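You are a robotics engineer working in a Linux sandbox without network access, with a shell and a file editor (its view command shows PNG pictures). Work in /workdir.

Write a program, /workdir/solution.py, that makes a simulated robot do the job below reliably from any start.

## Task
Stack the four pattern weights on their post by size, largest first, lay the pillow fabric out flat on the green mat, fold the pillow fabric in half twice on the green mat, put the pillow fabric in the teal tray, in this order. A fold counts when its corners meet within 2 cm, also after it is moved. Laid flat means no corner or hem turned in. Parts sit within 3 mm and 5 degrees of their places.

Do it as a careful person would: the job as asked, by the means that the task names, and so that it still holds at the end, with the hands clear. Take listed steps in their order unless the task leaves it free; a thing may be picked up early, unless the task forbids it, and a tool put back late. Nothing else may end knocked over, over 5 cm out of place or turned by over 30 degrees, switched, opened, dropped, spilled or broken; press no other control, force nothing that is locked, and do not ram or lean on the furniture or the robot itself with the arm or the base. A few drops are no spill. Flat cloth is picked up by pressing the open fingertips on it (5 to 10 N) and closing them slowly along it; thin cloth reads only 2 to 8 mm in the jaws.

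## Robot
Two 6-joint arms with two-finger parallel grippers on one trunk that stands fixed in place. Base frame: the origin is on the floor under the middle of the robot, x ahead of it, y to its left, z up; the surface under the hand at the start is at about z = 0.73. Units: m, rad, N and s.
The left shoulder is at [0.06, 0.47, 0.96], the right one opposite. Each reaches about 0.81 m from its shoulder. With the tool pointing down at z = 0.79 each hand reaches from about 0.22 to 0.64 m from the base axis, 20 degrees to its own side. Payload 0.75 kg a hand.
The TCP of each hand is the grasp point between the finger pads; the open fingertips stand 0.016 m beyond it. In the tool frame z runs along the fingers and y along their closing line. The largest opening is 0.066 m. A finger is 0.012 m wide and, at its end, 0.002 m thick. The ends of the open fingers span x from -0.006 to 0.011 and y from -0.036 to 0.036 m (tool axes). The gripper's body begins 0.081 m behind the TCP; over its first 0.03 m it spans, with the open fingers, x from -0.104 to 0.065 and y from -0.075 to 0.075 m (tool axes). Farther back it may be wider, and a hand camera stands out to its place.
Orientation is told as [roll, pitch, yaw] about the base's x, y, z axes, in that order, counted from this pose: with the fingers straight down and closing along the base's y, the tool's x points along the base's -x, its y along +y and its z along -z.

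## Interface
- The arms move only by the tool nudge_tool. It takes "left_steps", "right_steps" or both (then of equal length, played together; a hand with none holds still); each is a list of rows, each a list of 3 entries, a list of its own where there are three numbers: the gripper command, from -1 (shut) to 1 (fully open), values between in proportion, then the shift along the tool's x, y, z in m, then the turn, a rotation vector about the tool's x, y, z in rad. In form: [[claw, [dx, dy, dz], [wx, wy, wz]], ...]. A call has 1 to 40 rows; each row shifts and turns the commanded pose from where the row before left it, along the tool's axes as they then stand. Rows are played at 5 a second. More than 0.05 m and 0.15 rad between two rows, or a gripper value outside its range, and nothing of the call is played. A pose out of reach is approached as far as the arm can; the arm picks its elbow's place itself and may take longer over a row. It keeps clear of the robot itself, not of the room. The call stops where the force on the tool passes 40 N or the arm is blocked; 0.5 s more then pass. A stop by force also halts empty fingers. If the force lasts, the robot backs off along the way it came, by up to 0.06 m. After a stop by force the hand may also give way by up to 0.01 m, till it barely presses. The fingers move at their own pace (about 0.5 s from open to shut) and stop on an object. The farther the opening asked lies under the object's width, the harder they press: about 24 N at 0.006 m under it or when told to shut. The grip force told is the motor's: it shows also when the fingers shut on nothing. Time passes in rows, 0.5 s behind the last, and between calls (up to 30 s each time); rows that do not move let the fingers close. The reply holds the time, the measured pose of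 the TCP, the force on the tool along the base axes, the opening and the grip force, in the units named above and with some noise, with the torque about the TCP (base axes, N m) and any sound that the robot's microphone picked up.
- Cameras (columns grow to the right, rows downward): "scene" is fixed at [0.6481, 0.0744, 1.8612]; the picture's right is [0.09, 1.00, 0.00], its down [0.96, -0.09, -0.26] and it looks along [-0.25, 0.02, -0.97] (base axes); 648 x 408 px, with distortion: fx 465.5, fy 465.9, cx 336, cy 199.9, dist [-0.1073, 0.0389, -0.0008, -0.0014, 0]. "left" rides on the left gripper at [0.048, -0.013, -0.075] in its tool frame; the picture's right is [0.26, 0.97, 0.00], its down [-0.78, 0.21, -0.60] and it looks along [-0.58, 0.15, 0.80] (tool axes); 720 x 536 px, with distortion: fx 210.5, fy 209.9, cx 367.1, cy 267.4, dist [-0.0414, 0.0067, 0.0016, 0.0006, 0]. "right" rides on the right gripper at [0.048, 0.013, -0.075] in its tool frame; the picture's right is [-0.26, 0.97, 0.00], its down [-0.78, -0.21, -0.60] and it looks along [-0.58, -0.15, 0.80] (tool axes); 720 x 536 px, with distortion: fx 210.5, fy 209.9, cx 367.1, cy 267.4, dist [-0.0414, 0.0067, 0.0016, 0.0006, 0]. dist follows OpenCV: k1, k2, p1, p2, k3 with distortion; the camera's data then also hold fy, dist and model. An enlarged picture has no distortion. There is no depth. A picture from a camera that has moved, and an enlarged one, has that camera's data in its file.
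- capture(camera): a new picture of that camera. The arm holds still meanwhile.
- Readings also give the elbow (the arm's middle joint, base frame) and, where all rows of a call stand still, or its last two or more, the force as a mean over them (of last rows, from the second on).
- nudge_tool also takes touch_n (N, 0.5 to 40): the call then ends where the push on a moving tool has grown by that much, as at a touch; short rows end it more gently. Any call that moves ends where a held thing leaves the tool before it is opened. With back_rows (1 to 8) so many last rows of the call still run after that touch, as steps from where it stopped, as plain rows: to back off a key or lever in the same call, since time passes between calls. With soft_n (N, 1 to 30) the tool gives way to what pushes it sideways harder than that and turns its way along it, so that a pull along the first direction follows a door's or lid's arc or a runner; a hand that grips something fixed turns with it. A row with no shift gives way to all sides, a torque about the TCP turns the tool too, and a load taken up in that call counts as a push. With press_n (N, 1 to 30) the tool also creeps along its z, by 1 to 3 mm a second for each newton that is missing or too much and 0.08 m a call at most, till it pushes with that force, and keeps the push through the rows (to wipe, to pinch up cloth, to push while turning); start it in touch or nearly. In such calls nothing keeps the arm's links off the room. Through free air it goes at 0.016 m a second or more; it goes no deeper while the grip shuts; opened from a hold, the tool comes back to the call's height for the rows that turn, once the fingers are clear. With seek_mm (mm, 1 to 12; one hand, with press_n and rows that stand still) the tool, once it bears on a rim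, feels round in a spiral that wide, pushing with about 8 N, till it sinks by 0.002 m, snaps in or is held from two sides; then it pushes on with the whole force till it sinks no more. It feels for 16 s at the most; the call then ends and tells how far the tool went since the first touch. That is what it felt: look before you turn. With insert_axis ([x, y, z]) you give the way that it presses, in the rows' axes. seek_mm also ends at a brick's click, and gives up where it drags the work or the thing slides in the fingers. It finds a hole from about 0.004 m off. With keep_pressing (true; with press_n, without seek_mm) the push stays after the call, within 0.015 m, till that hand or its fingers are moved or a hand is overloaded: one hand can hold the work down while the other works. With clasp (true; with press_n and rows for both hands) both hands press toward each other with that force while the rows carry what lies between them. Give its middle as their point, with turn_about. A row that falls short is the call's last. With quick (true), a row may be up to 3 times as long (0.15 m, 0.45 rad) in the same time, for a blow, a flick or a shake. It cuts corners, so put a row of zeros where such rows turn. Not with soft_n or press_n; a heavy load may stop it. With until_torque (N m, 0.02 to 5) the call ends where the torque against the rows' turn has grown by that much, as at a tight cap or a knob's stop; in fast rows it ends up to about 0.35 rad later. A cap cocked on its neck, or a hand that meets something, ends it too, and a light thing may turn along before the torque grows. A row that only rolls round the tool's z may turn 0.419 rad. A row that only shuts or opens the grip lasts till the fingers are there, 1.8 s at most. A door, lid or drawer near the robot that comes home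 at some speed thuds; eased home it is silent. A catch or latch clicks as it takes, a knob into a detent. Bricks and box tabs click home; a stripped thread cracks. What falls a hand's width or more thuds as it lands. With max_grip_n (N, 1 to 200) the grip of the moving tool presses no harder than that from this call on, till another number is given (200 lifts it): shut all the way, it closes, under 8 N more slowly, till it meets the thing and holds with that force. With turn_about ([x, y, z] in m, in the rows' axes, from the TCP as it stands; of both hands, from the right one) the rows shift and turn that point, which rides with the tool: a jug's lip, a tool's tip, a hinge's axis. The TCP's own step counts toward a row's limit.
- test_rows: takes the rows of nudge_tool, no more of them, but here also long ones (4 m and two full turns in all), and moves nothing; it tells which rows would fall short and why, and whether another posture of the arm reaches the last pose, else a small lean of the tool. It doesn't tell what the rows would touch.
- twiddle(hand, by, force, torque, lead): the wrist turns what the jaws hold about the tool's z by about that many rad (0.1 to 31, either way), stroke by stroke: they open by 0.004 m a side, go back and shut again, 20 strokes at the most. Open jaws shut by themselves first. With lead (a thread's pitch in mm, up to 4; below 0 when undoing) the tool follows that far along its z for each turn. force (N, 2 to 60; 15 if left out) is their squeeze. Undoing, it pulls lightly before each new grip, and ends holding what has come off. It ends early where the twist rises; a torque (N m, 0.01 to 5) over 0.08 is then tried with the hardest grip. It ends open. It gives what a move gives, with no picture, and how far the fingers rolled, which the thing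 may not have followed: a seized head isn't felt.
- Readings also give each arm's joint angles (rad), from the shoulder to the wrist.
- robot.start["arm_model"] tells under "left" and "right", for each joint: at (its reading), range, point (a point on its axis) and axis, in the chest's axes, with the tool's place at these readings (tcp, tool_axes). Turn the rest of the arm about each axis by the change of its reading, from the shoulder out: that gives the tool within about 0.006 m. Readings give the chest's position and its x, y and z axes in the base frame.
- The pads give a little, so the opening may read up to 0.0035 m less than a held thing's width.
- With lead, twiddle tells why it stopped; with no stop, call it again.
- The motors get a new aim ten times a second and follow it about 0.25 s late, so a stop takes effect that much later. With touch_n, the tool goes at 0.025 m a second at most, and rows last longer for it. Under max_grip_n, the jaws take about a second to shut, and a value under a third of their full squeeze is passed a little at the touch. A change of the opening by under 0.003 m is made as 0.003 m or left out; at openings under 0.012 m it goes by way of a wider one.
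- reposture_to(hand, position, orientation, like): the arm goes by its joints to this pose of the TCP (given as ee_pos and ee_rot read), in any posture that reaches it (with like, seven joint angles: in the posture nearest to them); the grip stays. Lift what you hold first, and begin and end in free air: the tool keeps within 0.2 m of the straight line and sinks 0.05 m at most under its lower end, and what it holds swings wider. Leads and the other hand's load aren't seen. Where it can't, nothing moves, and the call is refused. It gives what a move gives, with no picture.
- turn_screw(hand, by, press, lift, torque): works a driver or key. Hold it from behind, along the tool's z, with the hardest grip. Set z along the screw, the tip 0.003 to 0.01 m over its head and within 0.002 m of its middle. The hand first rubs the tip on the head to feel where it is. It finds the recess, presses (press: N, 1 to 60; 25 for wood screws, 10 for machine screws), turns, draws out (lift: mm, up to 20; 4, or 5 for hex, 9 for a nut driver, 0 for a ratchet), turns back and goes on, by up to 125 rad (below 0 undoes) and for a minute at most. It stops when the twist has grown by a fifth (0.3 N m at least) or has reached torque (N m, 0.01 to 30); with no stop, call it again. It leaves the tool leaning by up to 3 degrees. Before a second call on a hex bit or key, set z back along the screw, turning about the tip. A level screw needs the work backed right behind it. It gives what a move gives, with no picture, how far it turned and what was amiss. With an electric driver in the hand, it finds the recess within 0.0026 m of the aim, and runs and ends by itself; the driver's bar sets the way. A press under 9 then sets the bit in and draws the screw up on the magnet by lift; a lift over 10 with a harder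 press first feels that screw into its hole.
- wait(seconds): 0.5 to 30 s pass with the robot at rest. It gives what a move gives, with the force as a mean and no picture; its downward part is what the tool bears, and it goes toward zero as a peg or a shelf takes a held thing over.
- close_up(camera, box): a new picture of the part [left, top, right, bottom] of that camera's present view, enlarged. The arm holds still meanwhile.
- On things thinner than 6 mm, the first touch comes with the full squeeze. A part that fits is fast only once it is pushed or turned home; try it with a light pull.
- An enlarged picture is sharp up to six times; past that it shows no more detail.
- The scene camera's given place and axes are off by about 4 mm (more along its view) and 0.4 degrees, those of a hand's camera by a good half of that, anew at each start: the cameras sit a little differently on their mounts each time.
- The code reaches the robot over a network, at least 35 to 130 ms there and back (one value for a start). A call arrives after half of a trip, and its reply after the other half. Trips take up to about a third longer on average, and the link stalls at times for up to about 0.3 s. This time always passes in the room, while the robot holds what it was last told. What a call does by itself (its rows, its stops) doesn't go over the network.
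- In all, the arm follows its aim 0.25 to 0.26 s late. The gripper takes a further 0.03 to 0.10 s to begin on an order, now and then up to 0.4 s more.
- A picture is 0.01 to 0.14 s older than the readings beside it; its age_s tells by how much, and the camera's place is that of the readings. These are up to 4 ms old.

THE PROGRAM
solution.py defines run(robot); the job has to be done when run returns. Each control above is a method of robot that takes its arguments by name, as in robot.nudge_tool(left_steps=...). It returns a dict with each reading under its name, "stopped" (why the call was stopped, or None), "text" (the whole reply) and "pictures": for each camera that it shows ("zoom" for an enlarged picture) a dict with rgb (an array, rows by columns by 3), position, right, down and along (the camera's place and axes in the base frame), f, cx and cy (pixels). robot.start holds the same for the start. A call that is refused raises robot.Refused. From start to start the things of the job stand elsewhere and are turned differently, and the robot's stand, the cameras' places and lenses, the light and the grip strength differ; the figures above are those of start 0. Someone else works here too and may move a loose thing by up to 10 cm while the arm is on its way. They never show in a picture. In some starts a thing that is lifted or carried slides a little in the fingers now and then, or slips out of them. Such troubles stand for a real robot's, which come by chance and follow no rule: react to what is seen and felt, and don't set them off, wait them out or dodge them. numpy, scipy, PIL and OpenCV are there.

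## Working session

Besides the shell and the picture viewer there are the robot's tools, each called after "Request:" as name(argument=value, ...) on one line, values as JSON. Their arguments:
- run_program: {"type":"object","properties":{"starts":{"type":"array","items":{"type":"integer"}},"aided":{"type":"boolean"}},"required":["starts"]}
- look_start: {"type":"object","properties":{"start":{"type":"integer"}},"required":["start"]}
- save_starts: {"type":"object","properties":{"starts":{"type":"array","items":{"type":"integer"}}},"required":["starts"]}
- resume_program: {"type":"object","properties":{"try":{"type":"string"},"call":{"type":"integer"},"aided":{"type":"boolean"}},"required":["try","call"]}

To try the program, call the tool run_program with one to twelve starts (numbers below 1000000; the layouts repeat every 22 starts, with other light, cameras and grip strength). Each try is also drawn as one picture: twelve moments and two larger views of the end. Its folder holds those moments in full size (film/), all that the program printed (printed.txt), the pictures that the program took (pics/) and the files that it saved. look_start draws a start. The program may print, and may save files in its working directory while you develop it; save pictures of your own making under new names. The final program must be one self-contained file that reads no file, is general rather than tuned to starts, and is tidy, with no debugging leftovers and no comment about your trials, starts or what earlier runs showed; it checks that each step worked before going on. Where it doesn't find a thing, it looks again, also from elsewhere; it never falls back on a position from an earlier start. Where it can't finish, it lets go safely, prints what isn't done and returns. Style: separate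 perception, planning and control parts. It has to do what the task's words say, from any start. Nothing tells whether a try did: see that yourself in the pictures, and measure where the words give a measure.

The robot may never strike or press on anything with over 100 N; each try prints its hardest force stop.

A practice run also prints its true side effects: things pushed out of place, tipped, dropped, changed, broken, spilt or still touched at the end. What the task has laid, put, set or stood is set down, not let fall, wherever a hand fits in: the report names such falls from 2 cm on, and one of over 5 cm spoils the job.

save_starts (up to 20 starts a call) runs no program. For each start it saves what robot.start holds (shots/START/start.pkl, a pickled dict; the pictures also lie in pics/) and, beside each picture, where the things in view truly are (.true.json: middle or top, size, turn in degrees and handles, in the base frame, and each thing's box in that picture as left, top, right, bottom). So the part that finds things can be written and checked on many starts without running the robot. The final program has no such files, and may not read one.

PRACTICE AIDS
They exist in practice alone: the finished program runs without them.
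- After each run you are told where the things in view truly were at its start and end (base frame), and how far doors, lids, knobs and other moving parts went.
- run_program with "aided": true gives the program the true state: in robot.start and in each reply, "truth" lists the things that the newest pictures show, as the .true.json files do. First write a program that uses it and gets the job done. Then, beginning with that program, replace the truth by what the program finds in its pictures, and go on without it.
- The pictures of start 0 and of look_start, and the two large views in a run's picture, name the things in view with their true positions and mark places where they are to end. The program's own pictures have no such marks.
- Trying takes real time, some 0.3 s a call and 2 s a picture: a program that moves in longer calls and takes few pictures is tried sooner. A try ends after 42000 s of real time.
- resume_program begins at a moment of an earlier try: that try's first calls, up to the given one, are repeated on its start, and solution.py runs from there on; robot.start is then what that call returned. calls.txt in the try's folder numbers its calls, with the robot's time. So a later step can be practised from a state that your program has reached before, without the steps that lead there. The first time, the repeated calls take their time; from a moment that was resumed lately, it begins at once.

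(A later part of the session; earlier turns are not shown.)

View /workdir/tmp/m0.png

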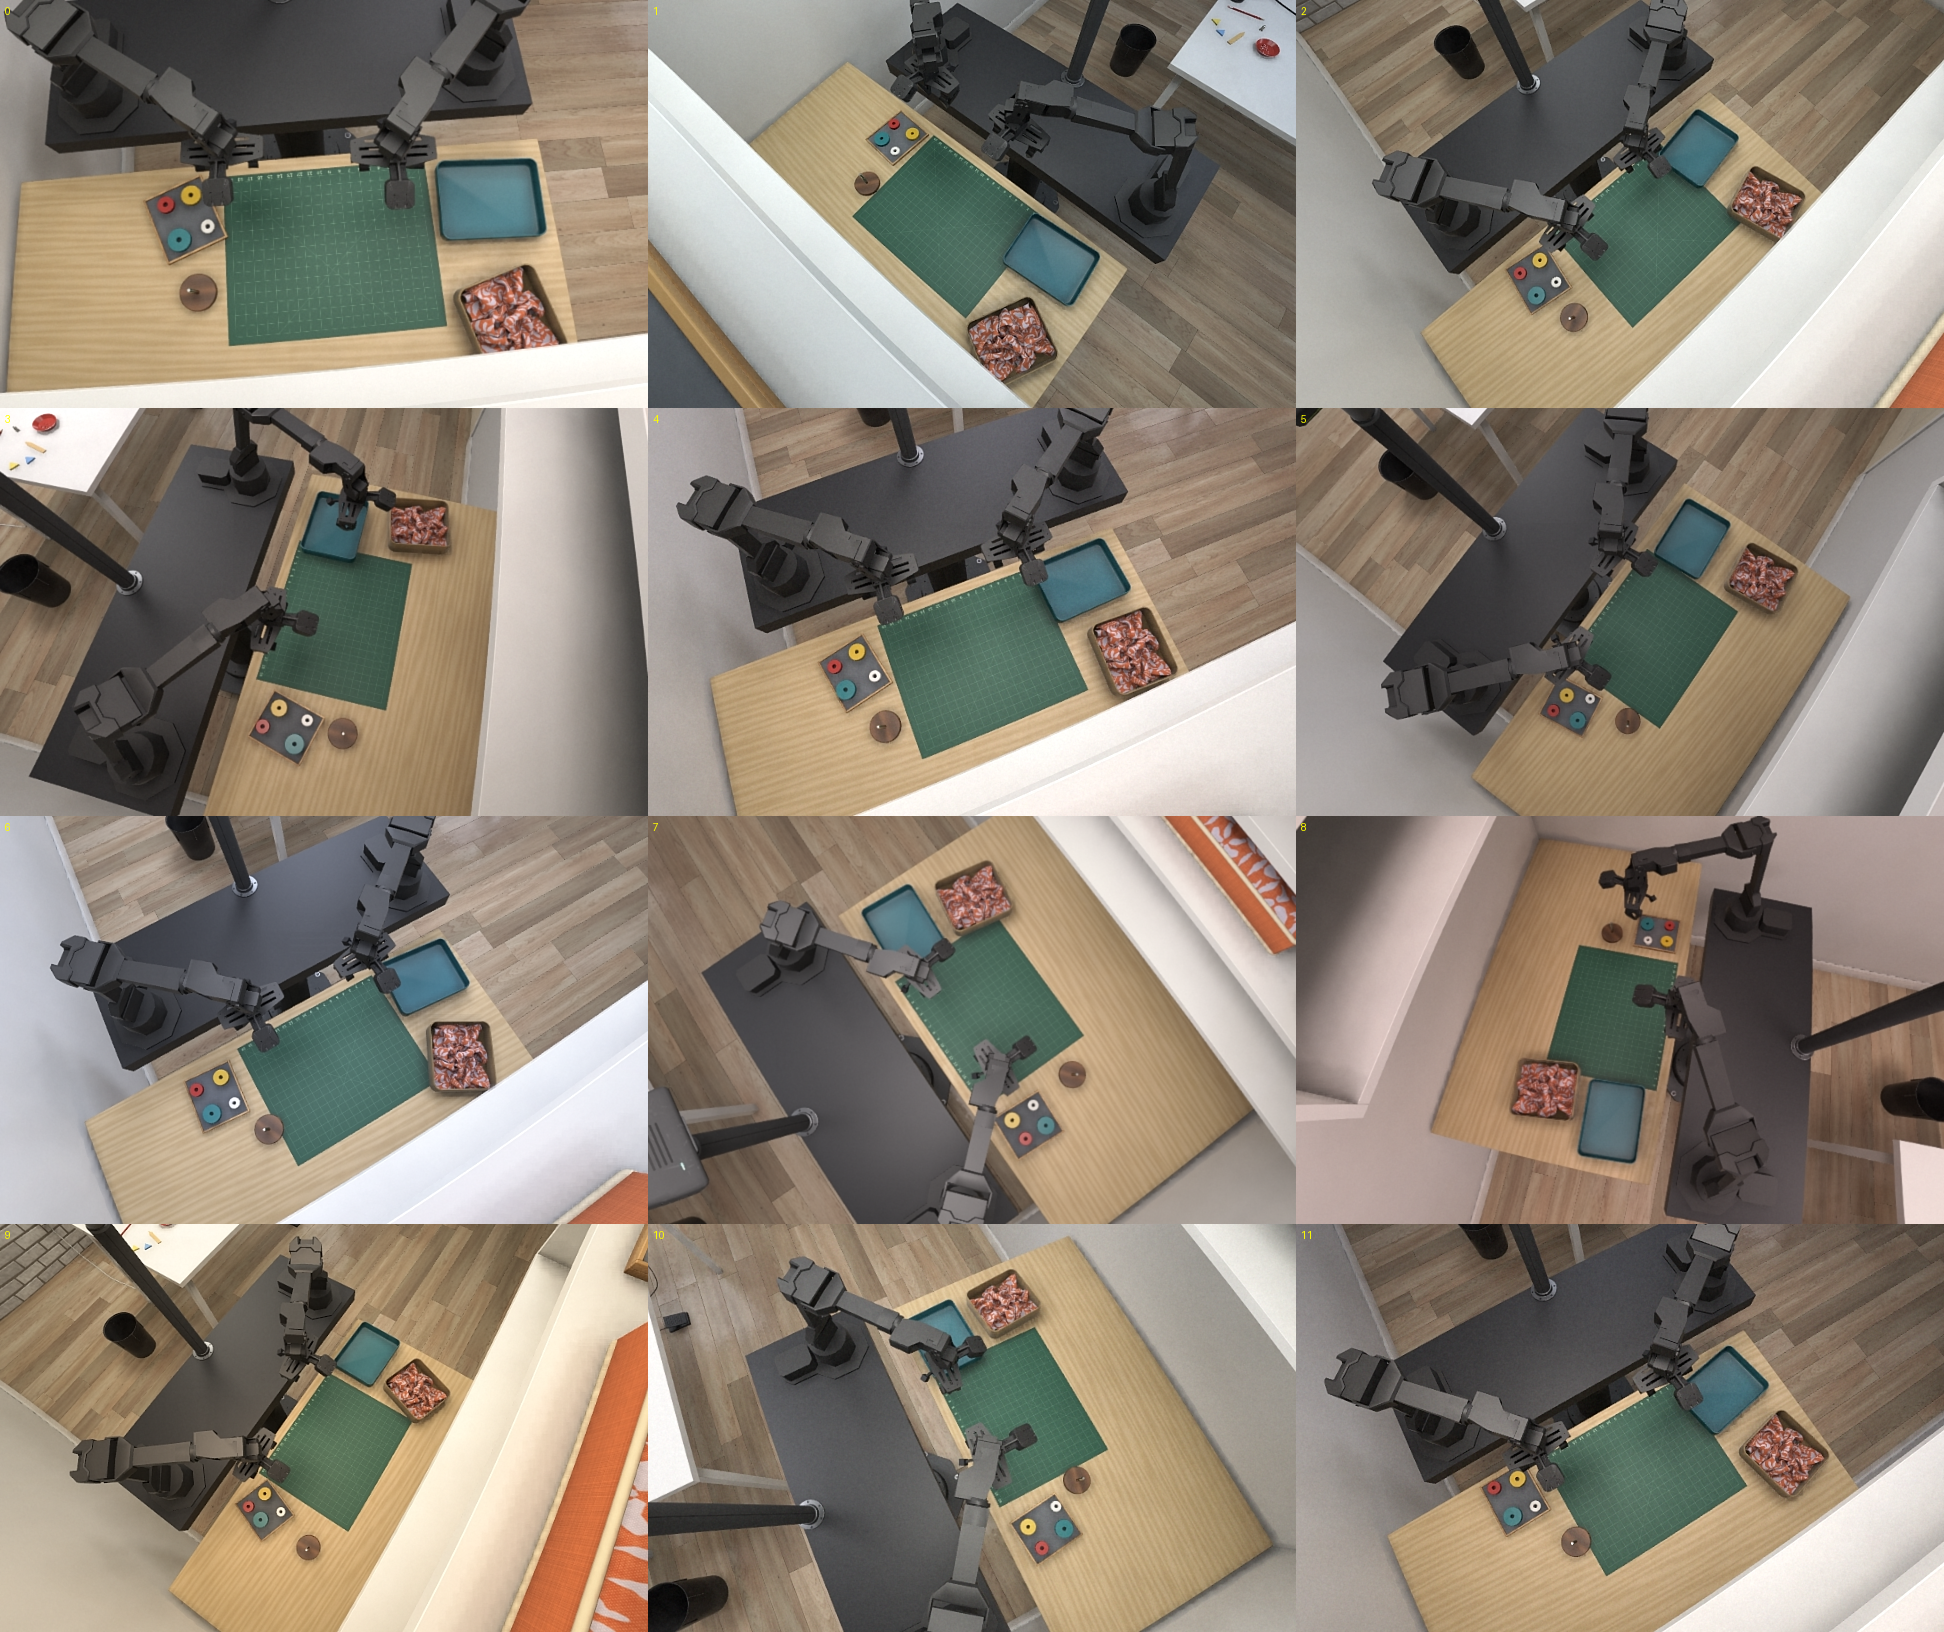

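View /workdir/tmp/m1.png

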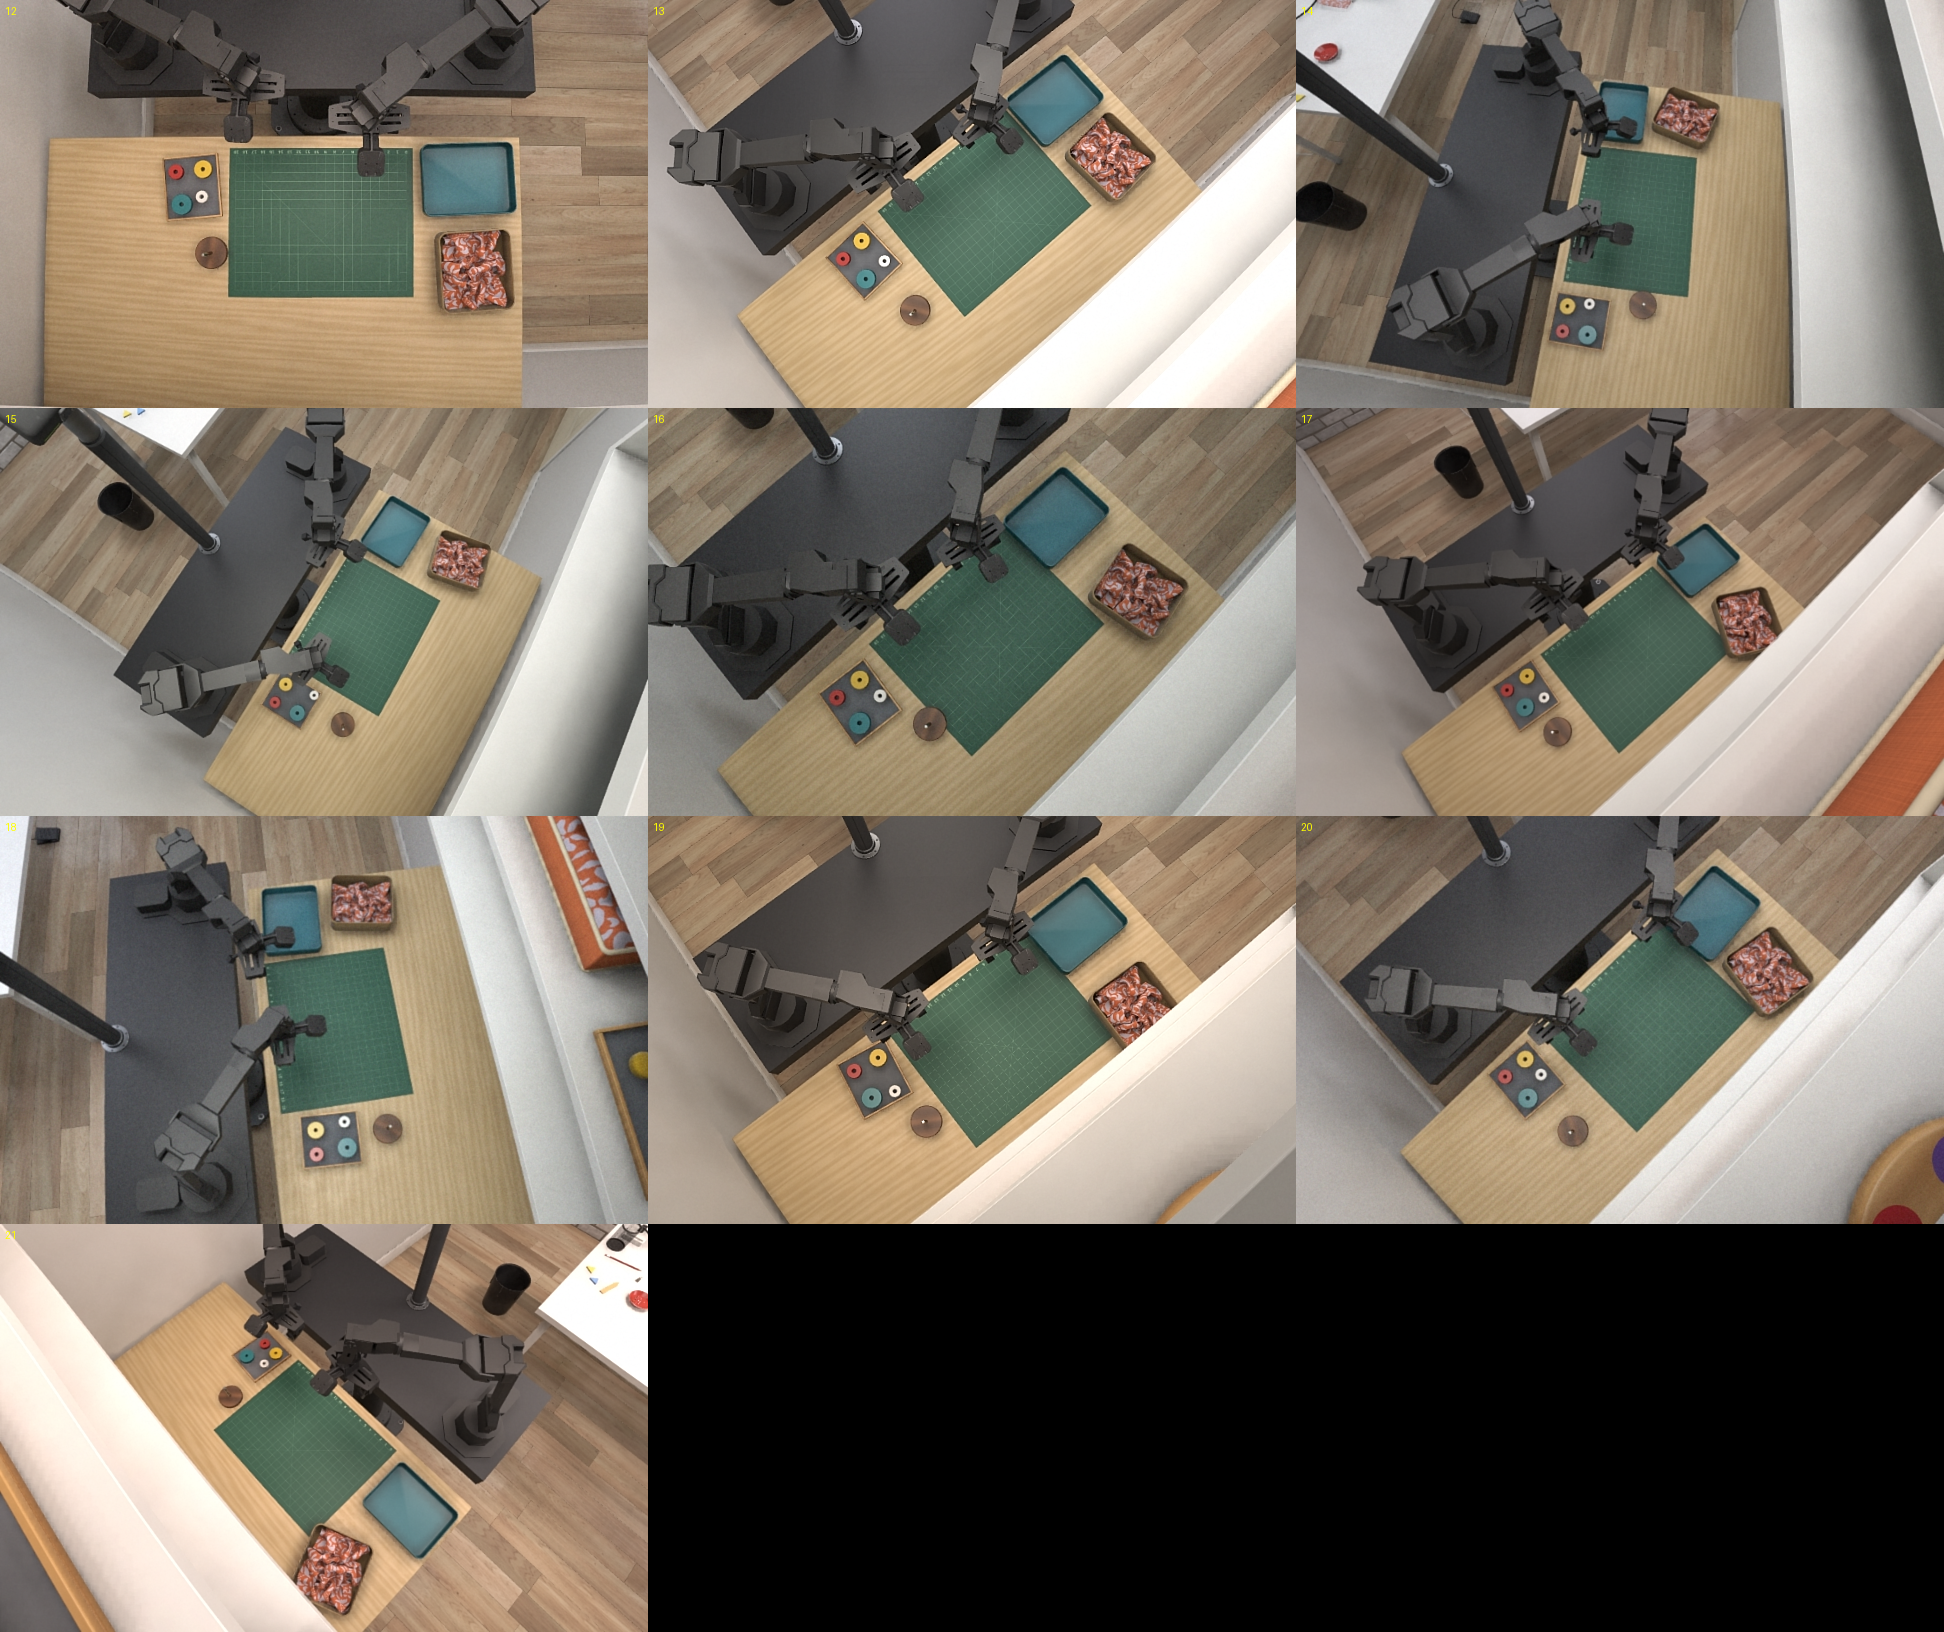

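```bash
cd /workdir && python3 -c "
import json, numpy as np, pickle
for i in range(22):
    t=json.load(open(f'shots/{i}/pics/000_scene.true.json'))
    s=pickle.load(open(f'shots/{i}/start.pkl','rb'))
    for th in t['things']:
        if th['name']=='pillow fabric':
            print(i,th['centre'],th['own_corners'], s['left_ee_pos'], s['right_ee_pos'],s['left_ee_rot'], s['right_ee_rot'])
"
cat > solution.py <<'EOF'
import numpy as np, pickle, cv2, time
def proj(p, P):
    d=np.array(P)-p['position']; x=d@p['right']/(d@p['along']); y=d@p['down']/(d@p['along'])
    k=p.get('dist',np.zeros(5)); r=x*x+y*y; s=1+k[0]*r+k[1]*r*r
    return p['cx']+p['f']*x*s, p['cy']+p['f']*y*s
def run(robot):
    s=robot.start
    print([a for a in dir(robot) if not a.startswith('_')])
    T={t['name']:t for t in s['truth']}
    print(s['truth'])
    sc=s['pictures']['scene']
    for n,h in (('weight post',36),('pattern weight tray',55),('pillow fabric',60),('green mat',130)):
        u,v=proj(sc,T[n].get('centre',T[n].get('top')))
        t0=time.time()
        r=robot.close_up(camera='scene',box=[int(u-h),int(v-h),int(u+h),int(v+h)])
        print(n,time.time()-t0,r['text'],{k:(v.shape if k=='rgb' else v) for k,v in r['pictures']['zoom'].items()}, r.keys())
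    t0=time.time()
    r=robot.nudge_tool(right_steps=[[1,[0,-0.02,0.01],[0,0,0]]]*10)
    print(time.time()-t0,r['text'],r['pictures'].keys(), r.keys())
    t0=time.time()
    r=robot.nudge_tool(right_steps=[[-1,[0,0,0],[0,0,0]]]*4)
    print(time.time()-t0,r['text'],r['pictures'].keys())
    t0=time.time()
    r=robot.capture(camera='right')
    print(time.time()-t0,r['text'],r['pictures'].keys(), r.keys())
    r=robot.test_rows(right_steps=[[1,[-0.3,0,0.1],[0,0,0]],[1,[-0.1,0,0.],[0,0,0]],[1,[-0.1,0,0.],[0,0,0]]])
    print(r)
EOF
```

```text
0 [0.685, 0.479, 0.753] [[0.739, 0.59, 0.745], [0.573, 0.54, 0.739], [0.615, 0.371, 0.739], [0.809, 0.431, 0.747]] [0.3668, 0.1992, 1.008] [0.3344, -0.1113, 0.9864] [0.011, 0.012, -0.003] [-0.014, 0.01, 0.004]
1 [0.647, 0.384, 0.753] [[0.761, 0.43, 0.745], [0.605, 0.505, 0.739], [0.523, 0.352, 0.739], [0.706, 0.266, 0.747]] [0.2782, 0.0784, 1.0682] [0.3055, -0.1768, 1.0831] [0.014, 0.007, -0.005] [-0.012, 0.011, 0.003]
2 [0.696, 0.342, 0.753] [[0.748, 0.454, 0.745], [0.583, 0.402, 0.739], [0.628, 0.234, 0.739], [0.82, 0.296, 0.747]] [0.3462, 0.0625, 0.9633] [0.3874, -0.2215, 1.0198] [0.016, 0.011, -0.005] [-0.01, 0.012, -0.002]
3 [0.679, 0.483, 0.753] [[0.743, 0.588, 0.745], [0.573, 0.554, 0.739], [0.599, 0.382, 0.739], [0.798, 0.424, 0.747]] [0.4515, 0.2892, 0.9917] [0.3429, -0.0813, 0.9997] [0.007, 0.014, -0.002] [-0.016, 0.011, 0.005]
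4 [0.63, 0.399, 0.753] [[0.716, 0.488, 0.745], [0.543, 0.493, 0.739], [0.53, 0.319, 0.739], [0.733, 0.315, 0.747]] [0.3319, 0.1203, 1.0327] [0.31, -0.1701, 1.0531] [0.014, 0.01, -0.004] [-0.01, 0.009, 0.003]
5 [0.681, 0.433, 0.753] [[0.752, 0.534, 0.745], [0.58, 0.512, 0.739], [0.595, 0.338, 0.739], [0.795, 0.366, 0.747]] [0.2664, 0.113, 1.0757] [0.3158, -0.1577, 1.0392] [0.014, 0.007, -0.001] [-0.01, 0.009, 0.003]
6 [0.656, 0.328, 0.753] [[0.773, 0.368, 0.745], [0.621, 0.451, 0.739], [0.53, 0.303, 0.739], [0.709, 0.207, 0.747]] [0.3312, 0.1224, 1.0329] [0.3169, -0.1556, 1.0409] [0.012, 0.009, -0.003] [-0.012, 0.009, 0.004]
7 [0.65, 0.318, 0.753] [[0.746, 0.395, 0.745], [0.574, 0.422, 0.739], [0.54, 0.251, 0.739], [0.741, 0.222, 0.747]] [0.3328, 0.1175, 1.0078] [0.364, -0.2035, 0.9937] [0.012, 0.009, -0.004] [-0.01, 0.012, 0.003]
8 [0.647, 0.311, 0.753] [[0.718, 0.412, 0.745], [0.546, 0.39, 0.739], [0.56, 0.217, 0.739], [0.761, 0.244, 0.747]] [0.2807, 0.0685, 1.084] [0.4529, -0.31, 1.0025] [0.014, 0.009, -0.002] [-0.003, 0.014, 0.004]
9 [0.633, 0.353, 0.753] [[0.741, 0.412, 0.745], [0.577, 0.468, 0.739], [0.514, 0.306, 0.739], [0.706, 0.242, 0.747]] [0.2831, 0.0528, 1.0602] [0.345, -0.2359, 1.0308] [0.014, 0.008, -0.005] [-0.008, 0.009, 0.0]
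10 [0.664, 0.413, 0.753] [[0.736, 0.513, 0.745], [0.564, 0.493, 0.739], [0.577, 0.319, 0.739], [0.778, 0.345, 0.747]] [0.3243, 0.139, 0.9896] [0.3308, -0.1213, 1.0203] [0.01, 0.01, -0.004] [-0.014, 0.009, 0.004]
11 [0.659, 0.388, 0.753] [[0.718, 0.496, 0.745], [0.55, 0.454, 0.739], [0.584, 0.284, 0.739], [0.78, 0.334, 0.747]] [0.3372, 0.104, 1.0486] [0.3411, -0.24, 1.0115] [0.012, 0.009, -0.003] [-0.007, 0.012, 0.003]
12 [0.657, 0.45, 0.753] [[0.732, 0.547, 0.745], [0.56, 0.533, 0.739], [0.566, 0.359, 0.739], [0.767, 0.377, 0.747]] [0.3294, 0.1266, 1.0561] [0.2702, -0.1011, 1.0639] [0.012, 0.012, -0.003] [-0.014, 0.007, 0.005]
13 [0.607, 0.377, 0.753] [[0.681, 0.475, 0.745], [0.509, 0.459, 0.739], [0.518, 0.285, 0.739], [0.719, 0.306, 0.747]] [0.3434, 0.0764, 0.9641] [0.3156, -0.1591, 1.0936] [0.014, 0.01, -0.003] [-0.011, 0.01, 0.003]
14 [0.627, 0.394, 0.753] [[0.733, 0.456, 0.745], [0.567, 0.507, 0.739], [0.509, 0.343, 0.739], [0.703, 0.285, 0.747]] [0.3416, 0.085, 1.0031] [0.3727, -0.1868, 0.9975] [0.012, 0.012, -0.005] [-0.011, 0.01, 0.004]
15 [0.671, 0.464, 0.753] [[0.733, 0.571, 0.745], [0.563, 0.534, 0.739], [0.593, 0.362, 0.739], [0.79, 0.407, 0.747]] [0.2618, 0.1235, 1.0722] [0.3825, -0.165, 0.9864] [0.012, 0.007, -0.003] [-0.012, 0.011, 0.005]
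16 [0.684, 0.364, 0.753] [[0.747, 0.47, 0.745], [0.577, 0.434, 0.739], [0.606, 0.262, 0.739], [0.804, 0.306, 0.747]] [0.3449, 0.0712, 0.9641] [0.3148, -0.1605, 1.0909] [0.014, 0.01, -0.003] [-0.011, 0.01, 0.004]
17 [0.654, 0.332, 0.753] [[0.769, 0.375, 0.745], [0.615, 0.454, 0.739], [0.529, 0.303, 0.739], [0.71, 0.212, 0.747]] [0.3297, 0.1257, 1.0155] [0.3169, -0.1555, 1.0643] [0.014, 0.01, -0.003] [-0.012, 0.009, 0.003]
18 [0.634, 0.409, 0.753] [[0.729, 0.487, 0.745], [0.557, 0.511, 0.739], [0.525, 0.34, 0.739], [0.726, 0.314, 0.747]] [0.2806, 0.0682, 1.0732] [0.3206, -0.1475, 1.0076] [0.014, 0.007, -0.004] [-0.014, 0.01, 0.003]
19 [0.664, 0.326, 0.753] [[0.75, 0.415, 0.745], [0.577, 0.42, 0.739], [0.564, 0.246, 0.739], [0.766, 0.242, 0.747]] [0.344, 0.0781, 1.0136] [0.3473, -0.2314, 1.0383] [0.014, 0.009, -0.003] [-0.009, 0.011, 0.002]
20 [0.628, 0.343, 0.753] [[0.723, 0.421, 0.745], [0.551, 0.445, 0.739], [0.519, 0.274, 0.739], [0.72, 0.247, 0.747]] [0.3316, 0.1205, 0.9959] [0.3539, -0.2211, 1.0354] [0.014, 0.009, -0.003] [-0.009, 0.01, 0.003]
21 [0.693, 0.452, 0.753] [[0.734, 0.569, 0.745], [0.575, 0.5, 0.739], [0.636, 0.337, 0.739], [0.822, 0.419, 0.747]] [0.3182, 0.1537, 1.0671] [0.3267, -0.133, 1.0202] [0.012, 0.01, -0.003] [-0.014, 0.011, 0.005]
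```

Request:
run_program(starts=[0], aided=true)

```text
start 0: the program ran to its end; ended at 5 s after 8 calls; force stops 0; side effects: none; picture: runs/003_start0/film.png
truly, at the start (base frame, m): weight post middle [0.554, -0.252, 0.772], turned 93.0 degrees; large pattern weight middle [0.424, -0.294, 0.744], turned -69.0 degrees; medium pattern weight middle [0.313, -0.263, 0.744], turned -69.0 degrees; small pattern weight middle [0.332, -0.328, 0.744], turned -79.0 degrees; tiny pattern weight middle [0.396, -0.222, 0.744], turned -69.0 degrees; pillow fabric middle [0.685, 0.479, 0.753], its own corners [[0.739, 0.59, 0.745], [0.573, 0.54, 0.739], [0.615, 0.371, 0.739], [0.809, 0.431, 0.747]], 27% lying open; green mat top [0.475, 0.075, 0.73], turned 90.0 degrees; fabric tray top [0.39, 0.48, 0.734], turned -93.0 degrees; pattern weight tray middle [0.369, -0.283, 0.736], turned -69.0 degrees; teal tray middle [0.39, 0.48, 0.75], turned -93.0 degrees
truly, at the end (base frame, m): weight post middle [0.554, -0.252, 0.772], turned 93.0 degrees; large pattern weight middle [0.424, -0.294, 0.744], turned -69.0 degrees; medium pattern weight middle [0.313, -0.263, 0.744], turned -69.0 degrees; small pattern weight middle [0.332, -0.328, 0.744], turned -79.0 degrees; tiny pattern weight middle [0.396, -0.222, 0.744], turned -69.0 degrees; pillow fabric middle [0.685, 0.479, 0.753], its own corners [[0.739, 0.59, 0.745], [0.573, 0.54, 0.739], [0.615, 0.371, 0.739], [0.809, 0.431, 0.747]], 27% lying open; green mat top [0.475, 0.075, 0.73], turned 90.0 degrees; fabric tray top [0.39, 0.48, 0.734], turned -93.0 degrees; pattern weight tray middle [0.369, -0.283, 0.736], turned -69.0 degrees; teal tray middle [0.39, 0.48, 0.75], turned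 -93.0 degrees
rot: [-0.007, 0.017, 0.005]
right_wrist_force: [3.5, 2.1, -0.3]
right_mean force: [4.38, 2.52, -0.4]
right_wrist_torque: [-0.1, 0.12, 0.01]
right_opening: 0.0
right_gripper_force: 16.7
right_joint angles: [0.525, 0.045, 0.0, 2.128, 0.003, 0.986, 0.517]
right_elbow: [0.123, -0.433, 1.2571]
right joints allow a turn about the tool's z of: [2.443, -3.491]
chest position: [-0.0002, 0.0, 0.9599]
chest axes: [[1.0, 0.0, 0.0], [0.0, 1.0, 0.0], [0.0, 0.0, 1.0]] dict_keys([])
0.7230210304260254 taken dict_keys(['right']) dict_keys(['stopped', 'text', 'taken', 'truth', 'pictures'])
{'stopped': None, 'text': 'right hand would fall short: row 2, 3 (row 2: joint 2 at its end (1 is at the shoulder); short by 0.096 m and 0.0 rad; no clear posture reaches the last pose from here)', 'right hand would fall short': 'row 2, 3 (row 2: joint 2 at its end (1 is at the shoulder); short by 0.096 m and 0.0 rad; no clear posture reaches the last pose from here)', 'truth': [{'name': 'weight post', 'centre': [0.554, -0.252, 0.772], 'size': [0.09, 0.09, 0.084], 'yaw': 93.0, 'tilt': 0, 'foot_top_z': [0.73, 0.814]}, {'name': 'large pattern weight', 'centre': [0.424, -0.294, 0.744], 'size': [0.058, 0.058, 0.014], 'yaw': -69.0, 'tilt': 0, 'foot_top_z': [0.737, 0.751]}, {'name': 'medium pattern weight', 'centre': [0.313, -0.263, 0.744], 'size': [0.05, 0.05, 0.014], 'yaw': -69.0, 'tilt': 0, 'foot_top_z': [0.737, 0.751]}, {'name': 'small pattern weight', 'centre': [0.332, -0.328, 0.744], 'size': [0.042, 0.042, 0.014], 'yaw': -79.0, 'tilt': 0, 'foot_top_z': [0.737, 0.751]}, {'name': 'tiny pattern weight', 'centre': [0.396, -0.222, 0.744], 'size': [0.034, 0.034, 0.014], 'yaw': -69.0, 'tilt': 0, 'foot_top_z': [0.737, 0.751]}, {'name': 'pillow fabric', 'centre': [0.685, 0.479, 0.753], 'corners':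 [[0.573, 0.54, 0.739], [0.615, 0.371, 0.739], [0.809, 0.431, 0.747], [0.764, 0.585, 0.762]], 'top_z': 0.794, 'own_corners': [[0.739, 0.59, 0.745], [0.573, 0.54, 0.739], [0.615, 0.371, 0.739], [0.809, 0.431, 0.747]], 'lies_open': 0.27}, {'name': 'green mat', 'top': [0.475, 0.075, 0.73], 'size': [0.52, 0.42], 'yaw': 90.0}, {'name': 'fabric tray', 'top': [0.39, 0.48, 0.734], 'size': [0.254, 0.194], 'yaw': -93.0}, {'name': 'pattern weight tray', 'centre': [0.369, -0.283, 0.736], 'size': [0.16, 0.18, 0.012], 'yaw': -69.0, 'tilt': 0, 'foot_top_z': [0.73, 0.742]}, {'name': 'teal tray', 'centre': [0.39, 0.48, 0.75], 'size': [0.26, 0.2, 0.04], 'yaw': -93.0, 'tilt': 0, 'foot_top_z': [0.73, 0.77]}], 'pictures': {}}
```

```bash
cd /workdir && ls runs/003_start0 runs/003_start0/*/ ; cat runs/003_start0/calls.txt; cut -c1-900 runs/003_start0/printed.txt | head -70
```

```text
runs/003_start0:
calls.txt
film
film.png
pics
printed.txt
solution.py

runs/003_start0/film/:
00_0s.png
01_0s.png
02_0s.png
03_0s.png
04_0s.png
05_0s.png
06_5s.png
07_5s.png
08_5s.png
09_5s.png
10_5s.png
11_5s.png

runs/003_start0/pics/:
000_left.json
000_left.png
000_right.json
000_right.png
000_scene.json
000_scene.png
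001_zoom.json
001_zoom.png
002_zoom.json
002_zoom.png
003_zoom.json
003_zoom.png
004_zoom.json
004_zoom.png
007_right.json
007_right.png
1 0.1 s close_up
2 0.1 s close_up
3 0.2 s close_up
4 0.3 s close_up
5 2.9 s nudge_tool
6 4.7 s nudge_tool
7 4.7 s capture
8 4.8 s test_rows
['Refused', 'start']
[{'name': 'weight post', 'centre': [0.554, -0.252, 0.772], 'size': [0.09, 0.09, 0.084], 'yaw': 93.0, 'tilt': 0, 'foot_top_z': [0.73, 0.814]}, {'name': 'large pattern weight', 'centre': [0.424, -0.294, 0.744], 'size': [0.058, 0.058, 0.014], 'yaw': -69.0, 'tilt': 0, 'foot_top_z': [0.737, 0.751]}, {'name': 'medium pattern weight', 'centre': [0.313, -0.263, 0.744], 'size': [0.05, 0.05, 0.014], 'yaw': -69.0, 'tilt': 0, 'foot_top_z': [0.737, 0.751]}, {'name': 'small pattern weight', 'centre': [0.332, -0.328, 0.744], 'size': [0.042, 0.042, 0.014], 'yaw': -79.0, 'tilt': 0, 'foot_top_z': [0.737, 0.751]}, {'name': 'tiny pattern weight', 'centre': [0.396, -0.222, 0.744], 'size': [0.034, 0.034, 0.014], 'yaw': -69.0, 'tilt': 0, 'foot_top_z': [0.737, 0.751]}, {'name': 'pillow fabric', 'centre': [0.685, 0.479, 0.753], 'corners': [[0.573, 0.54, 0.739], [0.615, 0.371, 0.739], [0.809, 0.431, 0.747], [0.76
weight post 0.5108931064605713 5.50 times; it has an f, cx and cy of its own {'position': array([0.6481, 0.0744, 1.8612]), 'right': array([0.0926, 0.9957, 0.    ]), 'down': array([ 0.9626, -0.0895, -0.2559]), 'along': array([-0.2548,  0.0237, -0.9667]), 'f': 2561.7, 'cx': 1129.2, 'cy': -316.5, 'age_s': 0.025, 'rgb': (411, 648, 3)} dict_keys(['stopped', 'text', '5.50 times; it has an f, cx and cy of its own', 'truth', 'pictures'])
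pattern weight tray 0.40517711639404297 3.66 times; it has an f, cx and cy of its own {'position': array([0.6481, 0.0744, 1.8612]), 'right': array([0.0926, 0.9957, 0.    ]), 'down': array([ 0.9626, -0.0895, -0.2559]), 'along': array([-0.2548,  0.0237, -0.9667]), 'f': 1701.7, 'cx': 892.3, 'cy': 129.7, 'age_s': 0.039, 'rgb': (411, 648, 3)} dict_keys(['stopped', 'text', '3.66 times; it has an f, cx and cy of its own', 'truth', 'pictures'])
pillow fabric 0.43161439895629883 3.23 times; it has an f, cx and cy of its own {'position': array([0.6481, 0.0744, 1.8612]), 'right': array([0.0926, 0.9957, 0.    ]), 'down': array([ 0.9626, -0.0895, -0.2559]), 'along': array([-0.2548,  0.0237, -0.9667]), 'f': 1501.3, 'cx': -249.1, 'cy': -195.5, 'age_s': 0.042, 'rgb': (411, 648, 3)} dict_keys(['stopped', 'text', '3.23 times; it has an f, cx and cy of its own', 'truth', 'pictures'])
green mat 0.4451282024383545 1.55 times; it has an f, cx and cy of its own {'position': array([0.6481, 0.0744, 1.8612]), 'right': array([0.0926, 0.9957, 0.    ]), 'down': array([ 0.9626, -0.0895, -0.2559]), 'along': array([-0.2548,  0.0237, -0.9667]), 'f': 721.0, 'cx': 334.7, 'cy': 124.8, 'age_s': 0.022, 'rgb': (411, 648, 3)} dict_keys(['stopped', 'text', '1.55 times; it has an f, cx and cy of its own', 'truth', 'pictures'])
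1.6789581775665283 t: 2.9
left_ee_pos: [0.3669, 0.1994, 1.008]
left_ee_rot: [0.011, 0.011, -0.003]
left_wrist_force: [0.3, -0.7, -0.5]
left_wrist_torque: [-0.03, 0.03, 0.0]
left_opening: 0.066
left_gripper_force: 0.1
left_joint angles: [0.723, 0.188, 0.0, 1.503, 0.0, 1.468, 0.719]
left_elbow: [0.1459, 0.394, 1.2439]
right_ee_pos: [0.3342, -0.3108, 0.8874]
right_ee_rot: [-0.011, 0.021, 0.002]
right_wrist_force: [4.3, 2.3, -1.3]
right_wrist_torque: [-0.08, 0.09, 0.0]
right_opening: 0.066
right_gripper_force: 0.1
right_joint angles: [0.525, 0.051, 0.0, 2.122, 0.002, 0.995, 0.522]
right_elbow: [0.124, -0.4331, 1.2571]
right joints allow a turn about the tool's z of: [2.443, -3.491]
chest position: [-0.0002, 0.0, 0.9599]
chest axes: [[1.0, 0.0, 0.0], [0.0, 1.0, 0.0], [0.0, 0.0, 1.0]] dict_keys([]) dict_keys(['stopped', 'text', 't', 'left_ee_pos', 'left_ee_rot', 'left_wrist_force', 'left_wrist_torque', 'left_opening', 'left_gripper_force', 'left_joint angles', 'left_elbow', 'right_ee_pos', 'right_ee_rot', 'right_wrist_force', 'right_wrist_torque', 'right_opening', 'right_gripper_force', 'right_joint angles', 'right_elbow', "right joints allow a turn about the tool's z of", 'chest position', 'chest axes', 'truth', 'pictures'])
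1.1185150146484375 t: 4.7
left_ee_pos: [0.3669, 0.1993, 1.0081]
left_ee_rot: [0.011, 0.011, -0.003]
left_wrist_force: [0.1, 0.4, -0.3]
left_mean force: [0.09, 0.39, -0.03]
left_wrist_torque: [-0.03, 0.0, 0.01]
left_opening: 0.066
left_gripper_force: 0.0
left_joint angles: [0.723, 0.188, 0.0, 1.503, 0.0, 1.468, 0.719]
left_elbow: [0.1459, 0.394, 1.2439]
right_ee_pos: [0.3336, -0.311, 0.8874]
right_ee_rot: [-0.007, 0.017, 0.005]
right_wrist_force: [3.5, 2.1, -0.3]
right_mean force: [4.38, 2.52, -0.4]
right_wrist_torque: [-0.1, 0.12, 0.01]
right_opening: 0.0
right_gripper_force: 16.7
right_joint angles: [0.525, 0.045, 0.0, 2.128, 0.003, 0.986, 0.517]
right_elbow: [0.123, -0.433, 1.2571]
right joints allow a turn about the tool's z of: [2.443, -3.491]
chest position: [-0.0002, 0.0, 0.9599]
chest axes: [[1.0, 0.0, 0.0], [0.0, 1.0, 0.0], [0.0, 0.0, 1.0]] dict_keys([])
0.7230210304260254 taken dict_keys(['right']) dict_keys(['stopped', 'text', 'taken', 'truth', 'pictures'])
{'stopped': None, 'text': 'right hand would fall short: row 2, 3 (row 2: joint 2 at its end (1 is at the shoulder); short by 0.096 m and 0.0 rad; no clear posture reaches the last pose from here)', 'right hand would fall short': 'row 2, 3 (row 2: joint 2 at its end (1 is at the shoulder); short by 0.096 m and 0.0 rad; no clear posture reaches the last pose from here)', 'truth': [{'name': 'weight post', 'centre': [0.554, -0.252, 0.772], 'size': [0.09, 0.09, 0.084], 'yaw': 93.0, 'tilt': 0, 'foot_top_z': [0.73, 0.814]}, {'name': 'large pattern weight', 'centre': [0.424, -0.294, 0.744], 'size': [0.058, 0.058, 0.014], 'yaw': -69.0, 'tilt': 0, 'foot_top_z': [0.737, 0.751]}, {'name': 'medium pattern weight', 'centre': [0.313, -0.263, 0.744], 'size': [0.05, 0.05, 0.014], 'yaw': -69.0, 'tilt': 0, 'foot_top_z': [0.737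, 0.751]}, {'name': 'small pattern weight', 'centre': [0.332, -0.328, 0.744], 'si
```

View /workdir/runs/003_start0/film.png

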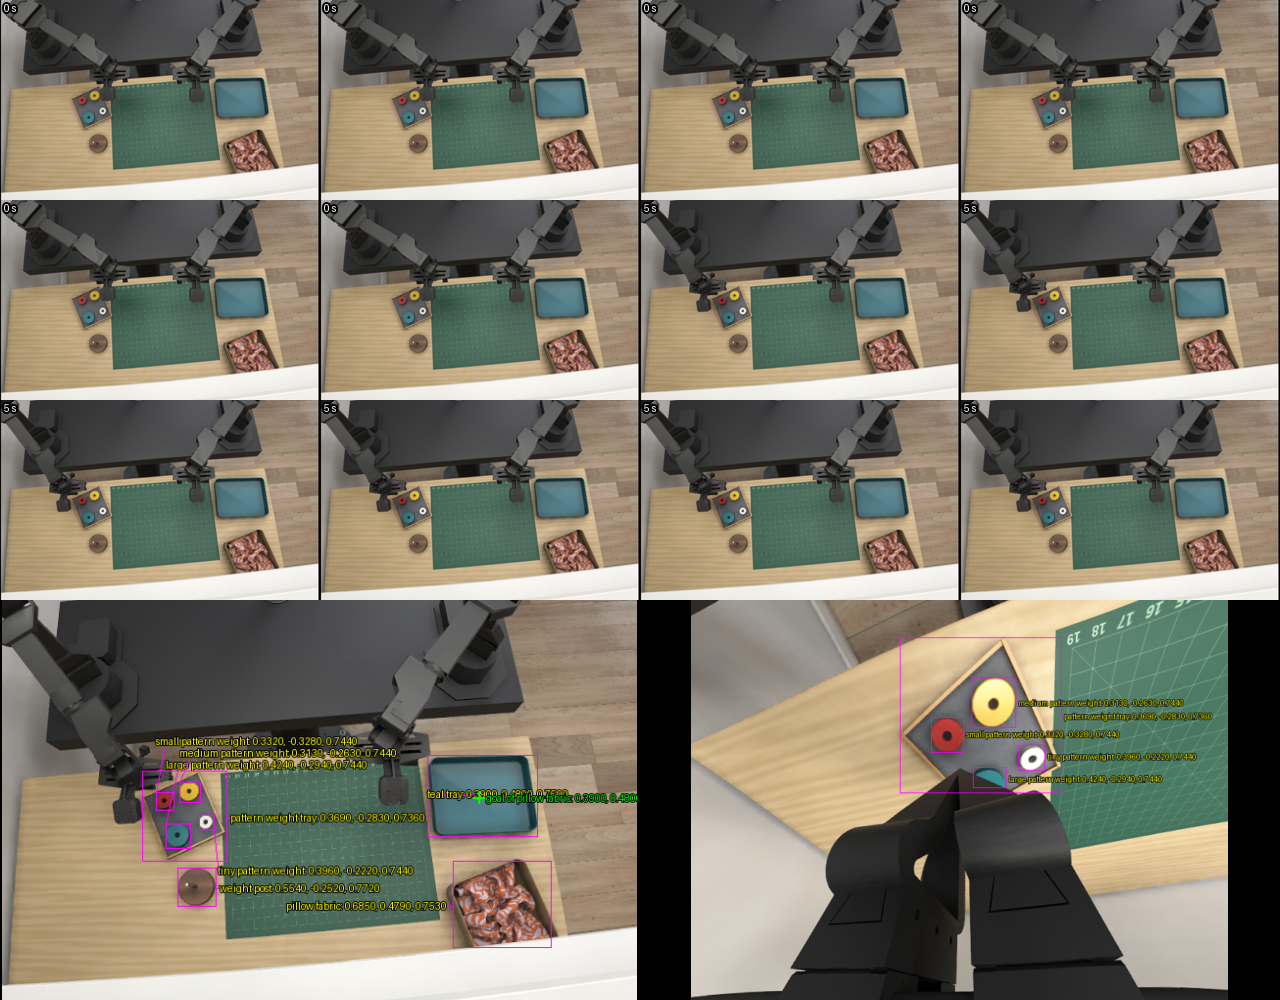

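```bash
cd /workdir && cat > mont.py <<'EOF'
#!/usr/bin/env python3
"""mont.py out cols width files..."""
import sys, os
from PIL import Image, ImageDraw
out, cols, w = sys.argv[1], int(sys.argv[2]), int(sys.argv[3])
ims=[]
for f in sys.argv[4:]:
    im=Image.open(f).convert('RGB'); im=im.resize((w,int(im.height*w/im.width)),Image.LANCZOS)
    d=ImageDraw.Draw(im); t='/'.join(f.split('/')[-3:]).replace('pics/','').replace('runs/','')
    d.rectangle((0,0,6*len(t)+4,11),fill=(0,0,0)); d.text((2,0),t,fill=(255,255,0)); ims.append(im)
h=max(i.height for i in ims); rows=(len(ims)+cols-1)//cols
M=Image.new('RGB',(w*cols,h*rows))
for k,im in enumerate(ims): M.paste(im,(w*(k%cols),h*(k//cols)))
M.save(out)
EOF
chmod +x mont.py; ./mont.py tmp/a.png 2 800 runs/003_start0/pics/00[1-4]_zoom.png
```

```text
(no output)
```

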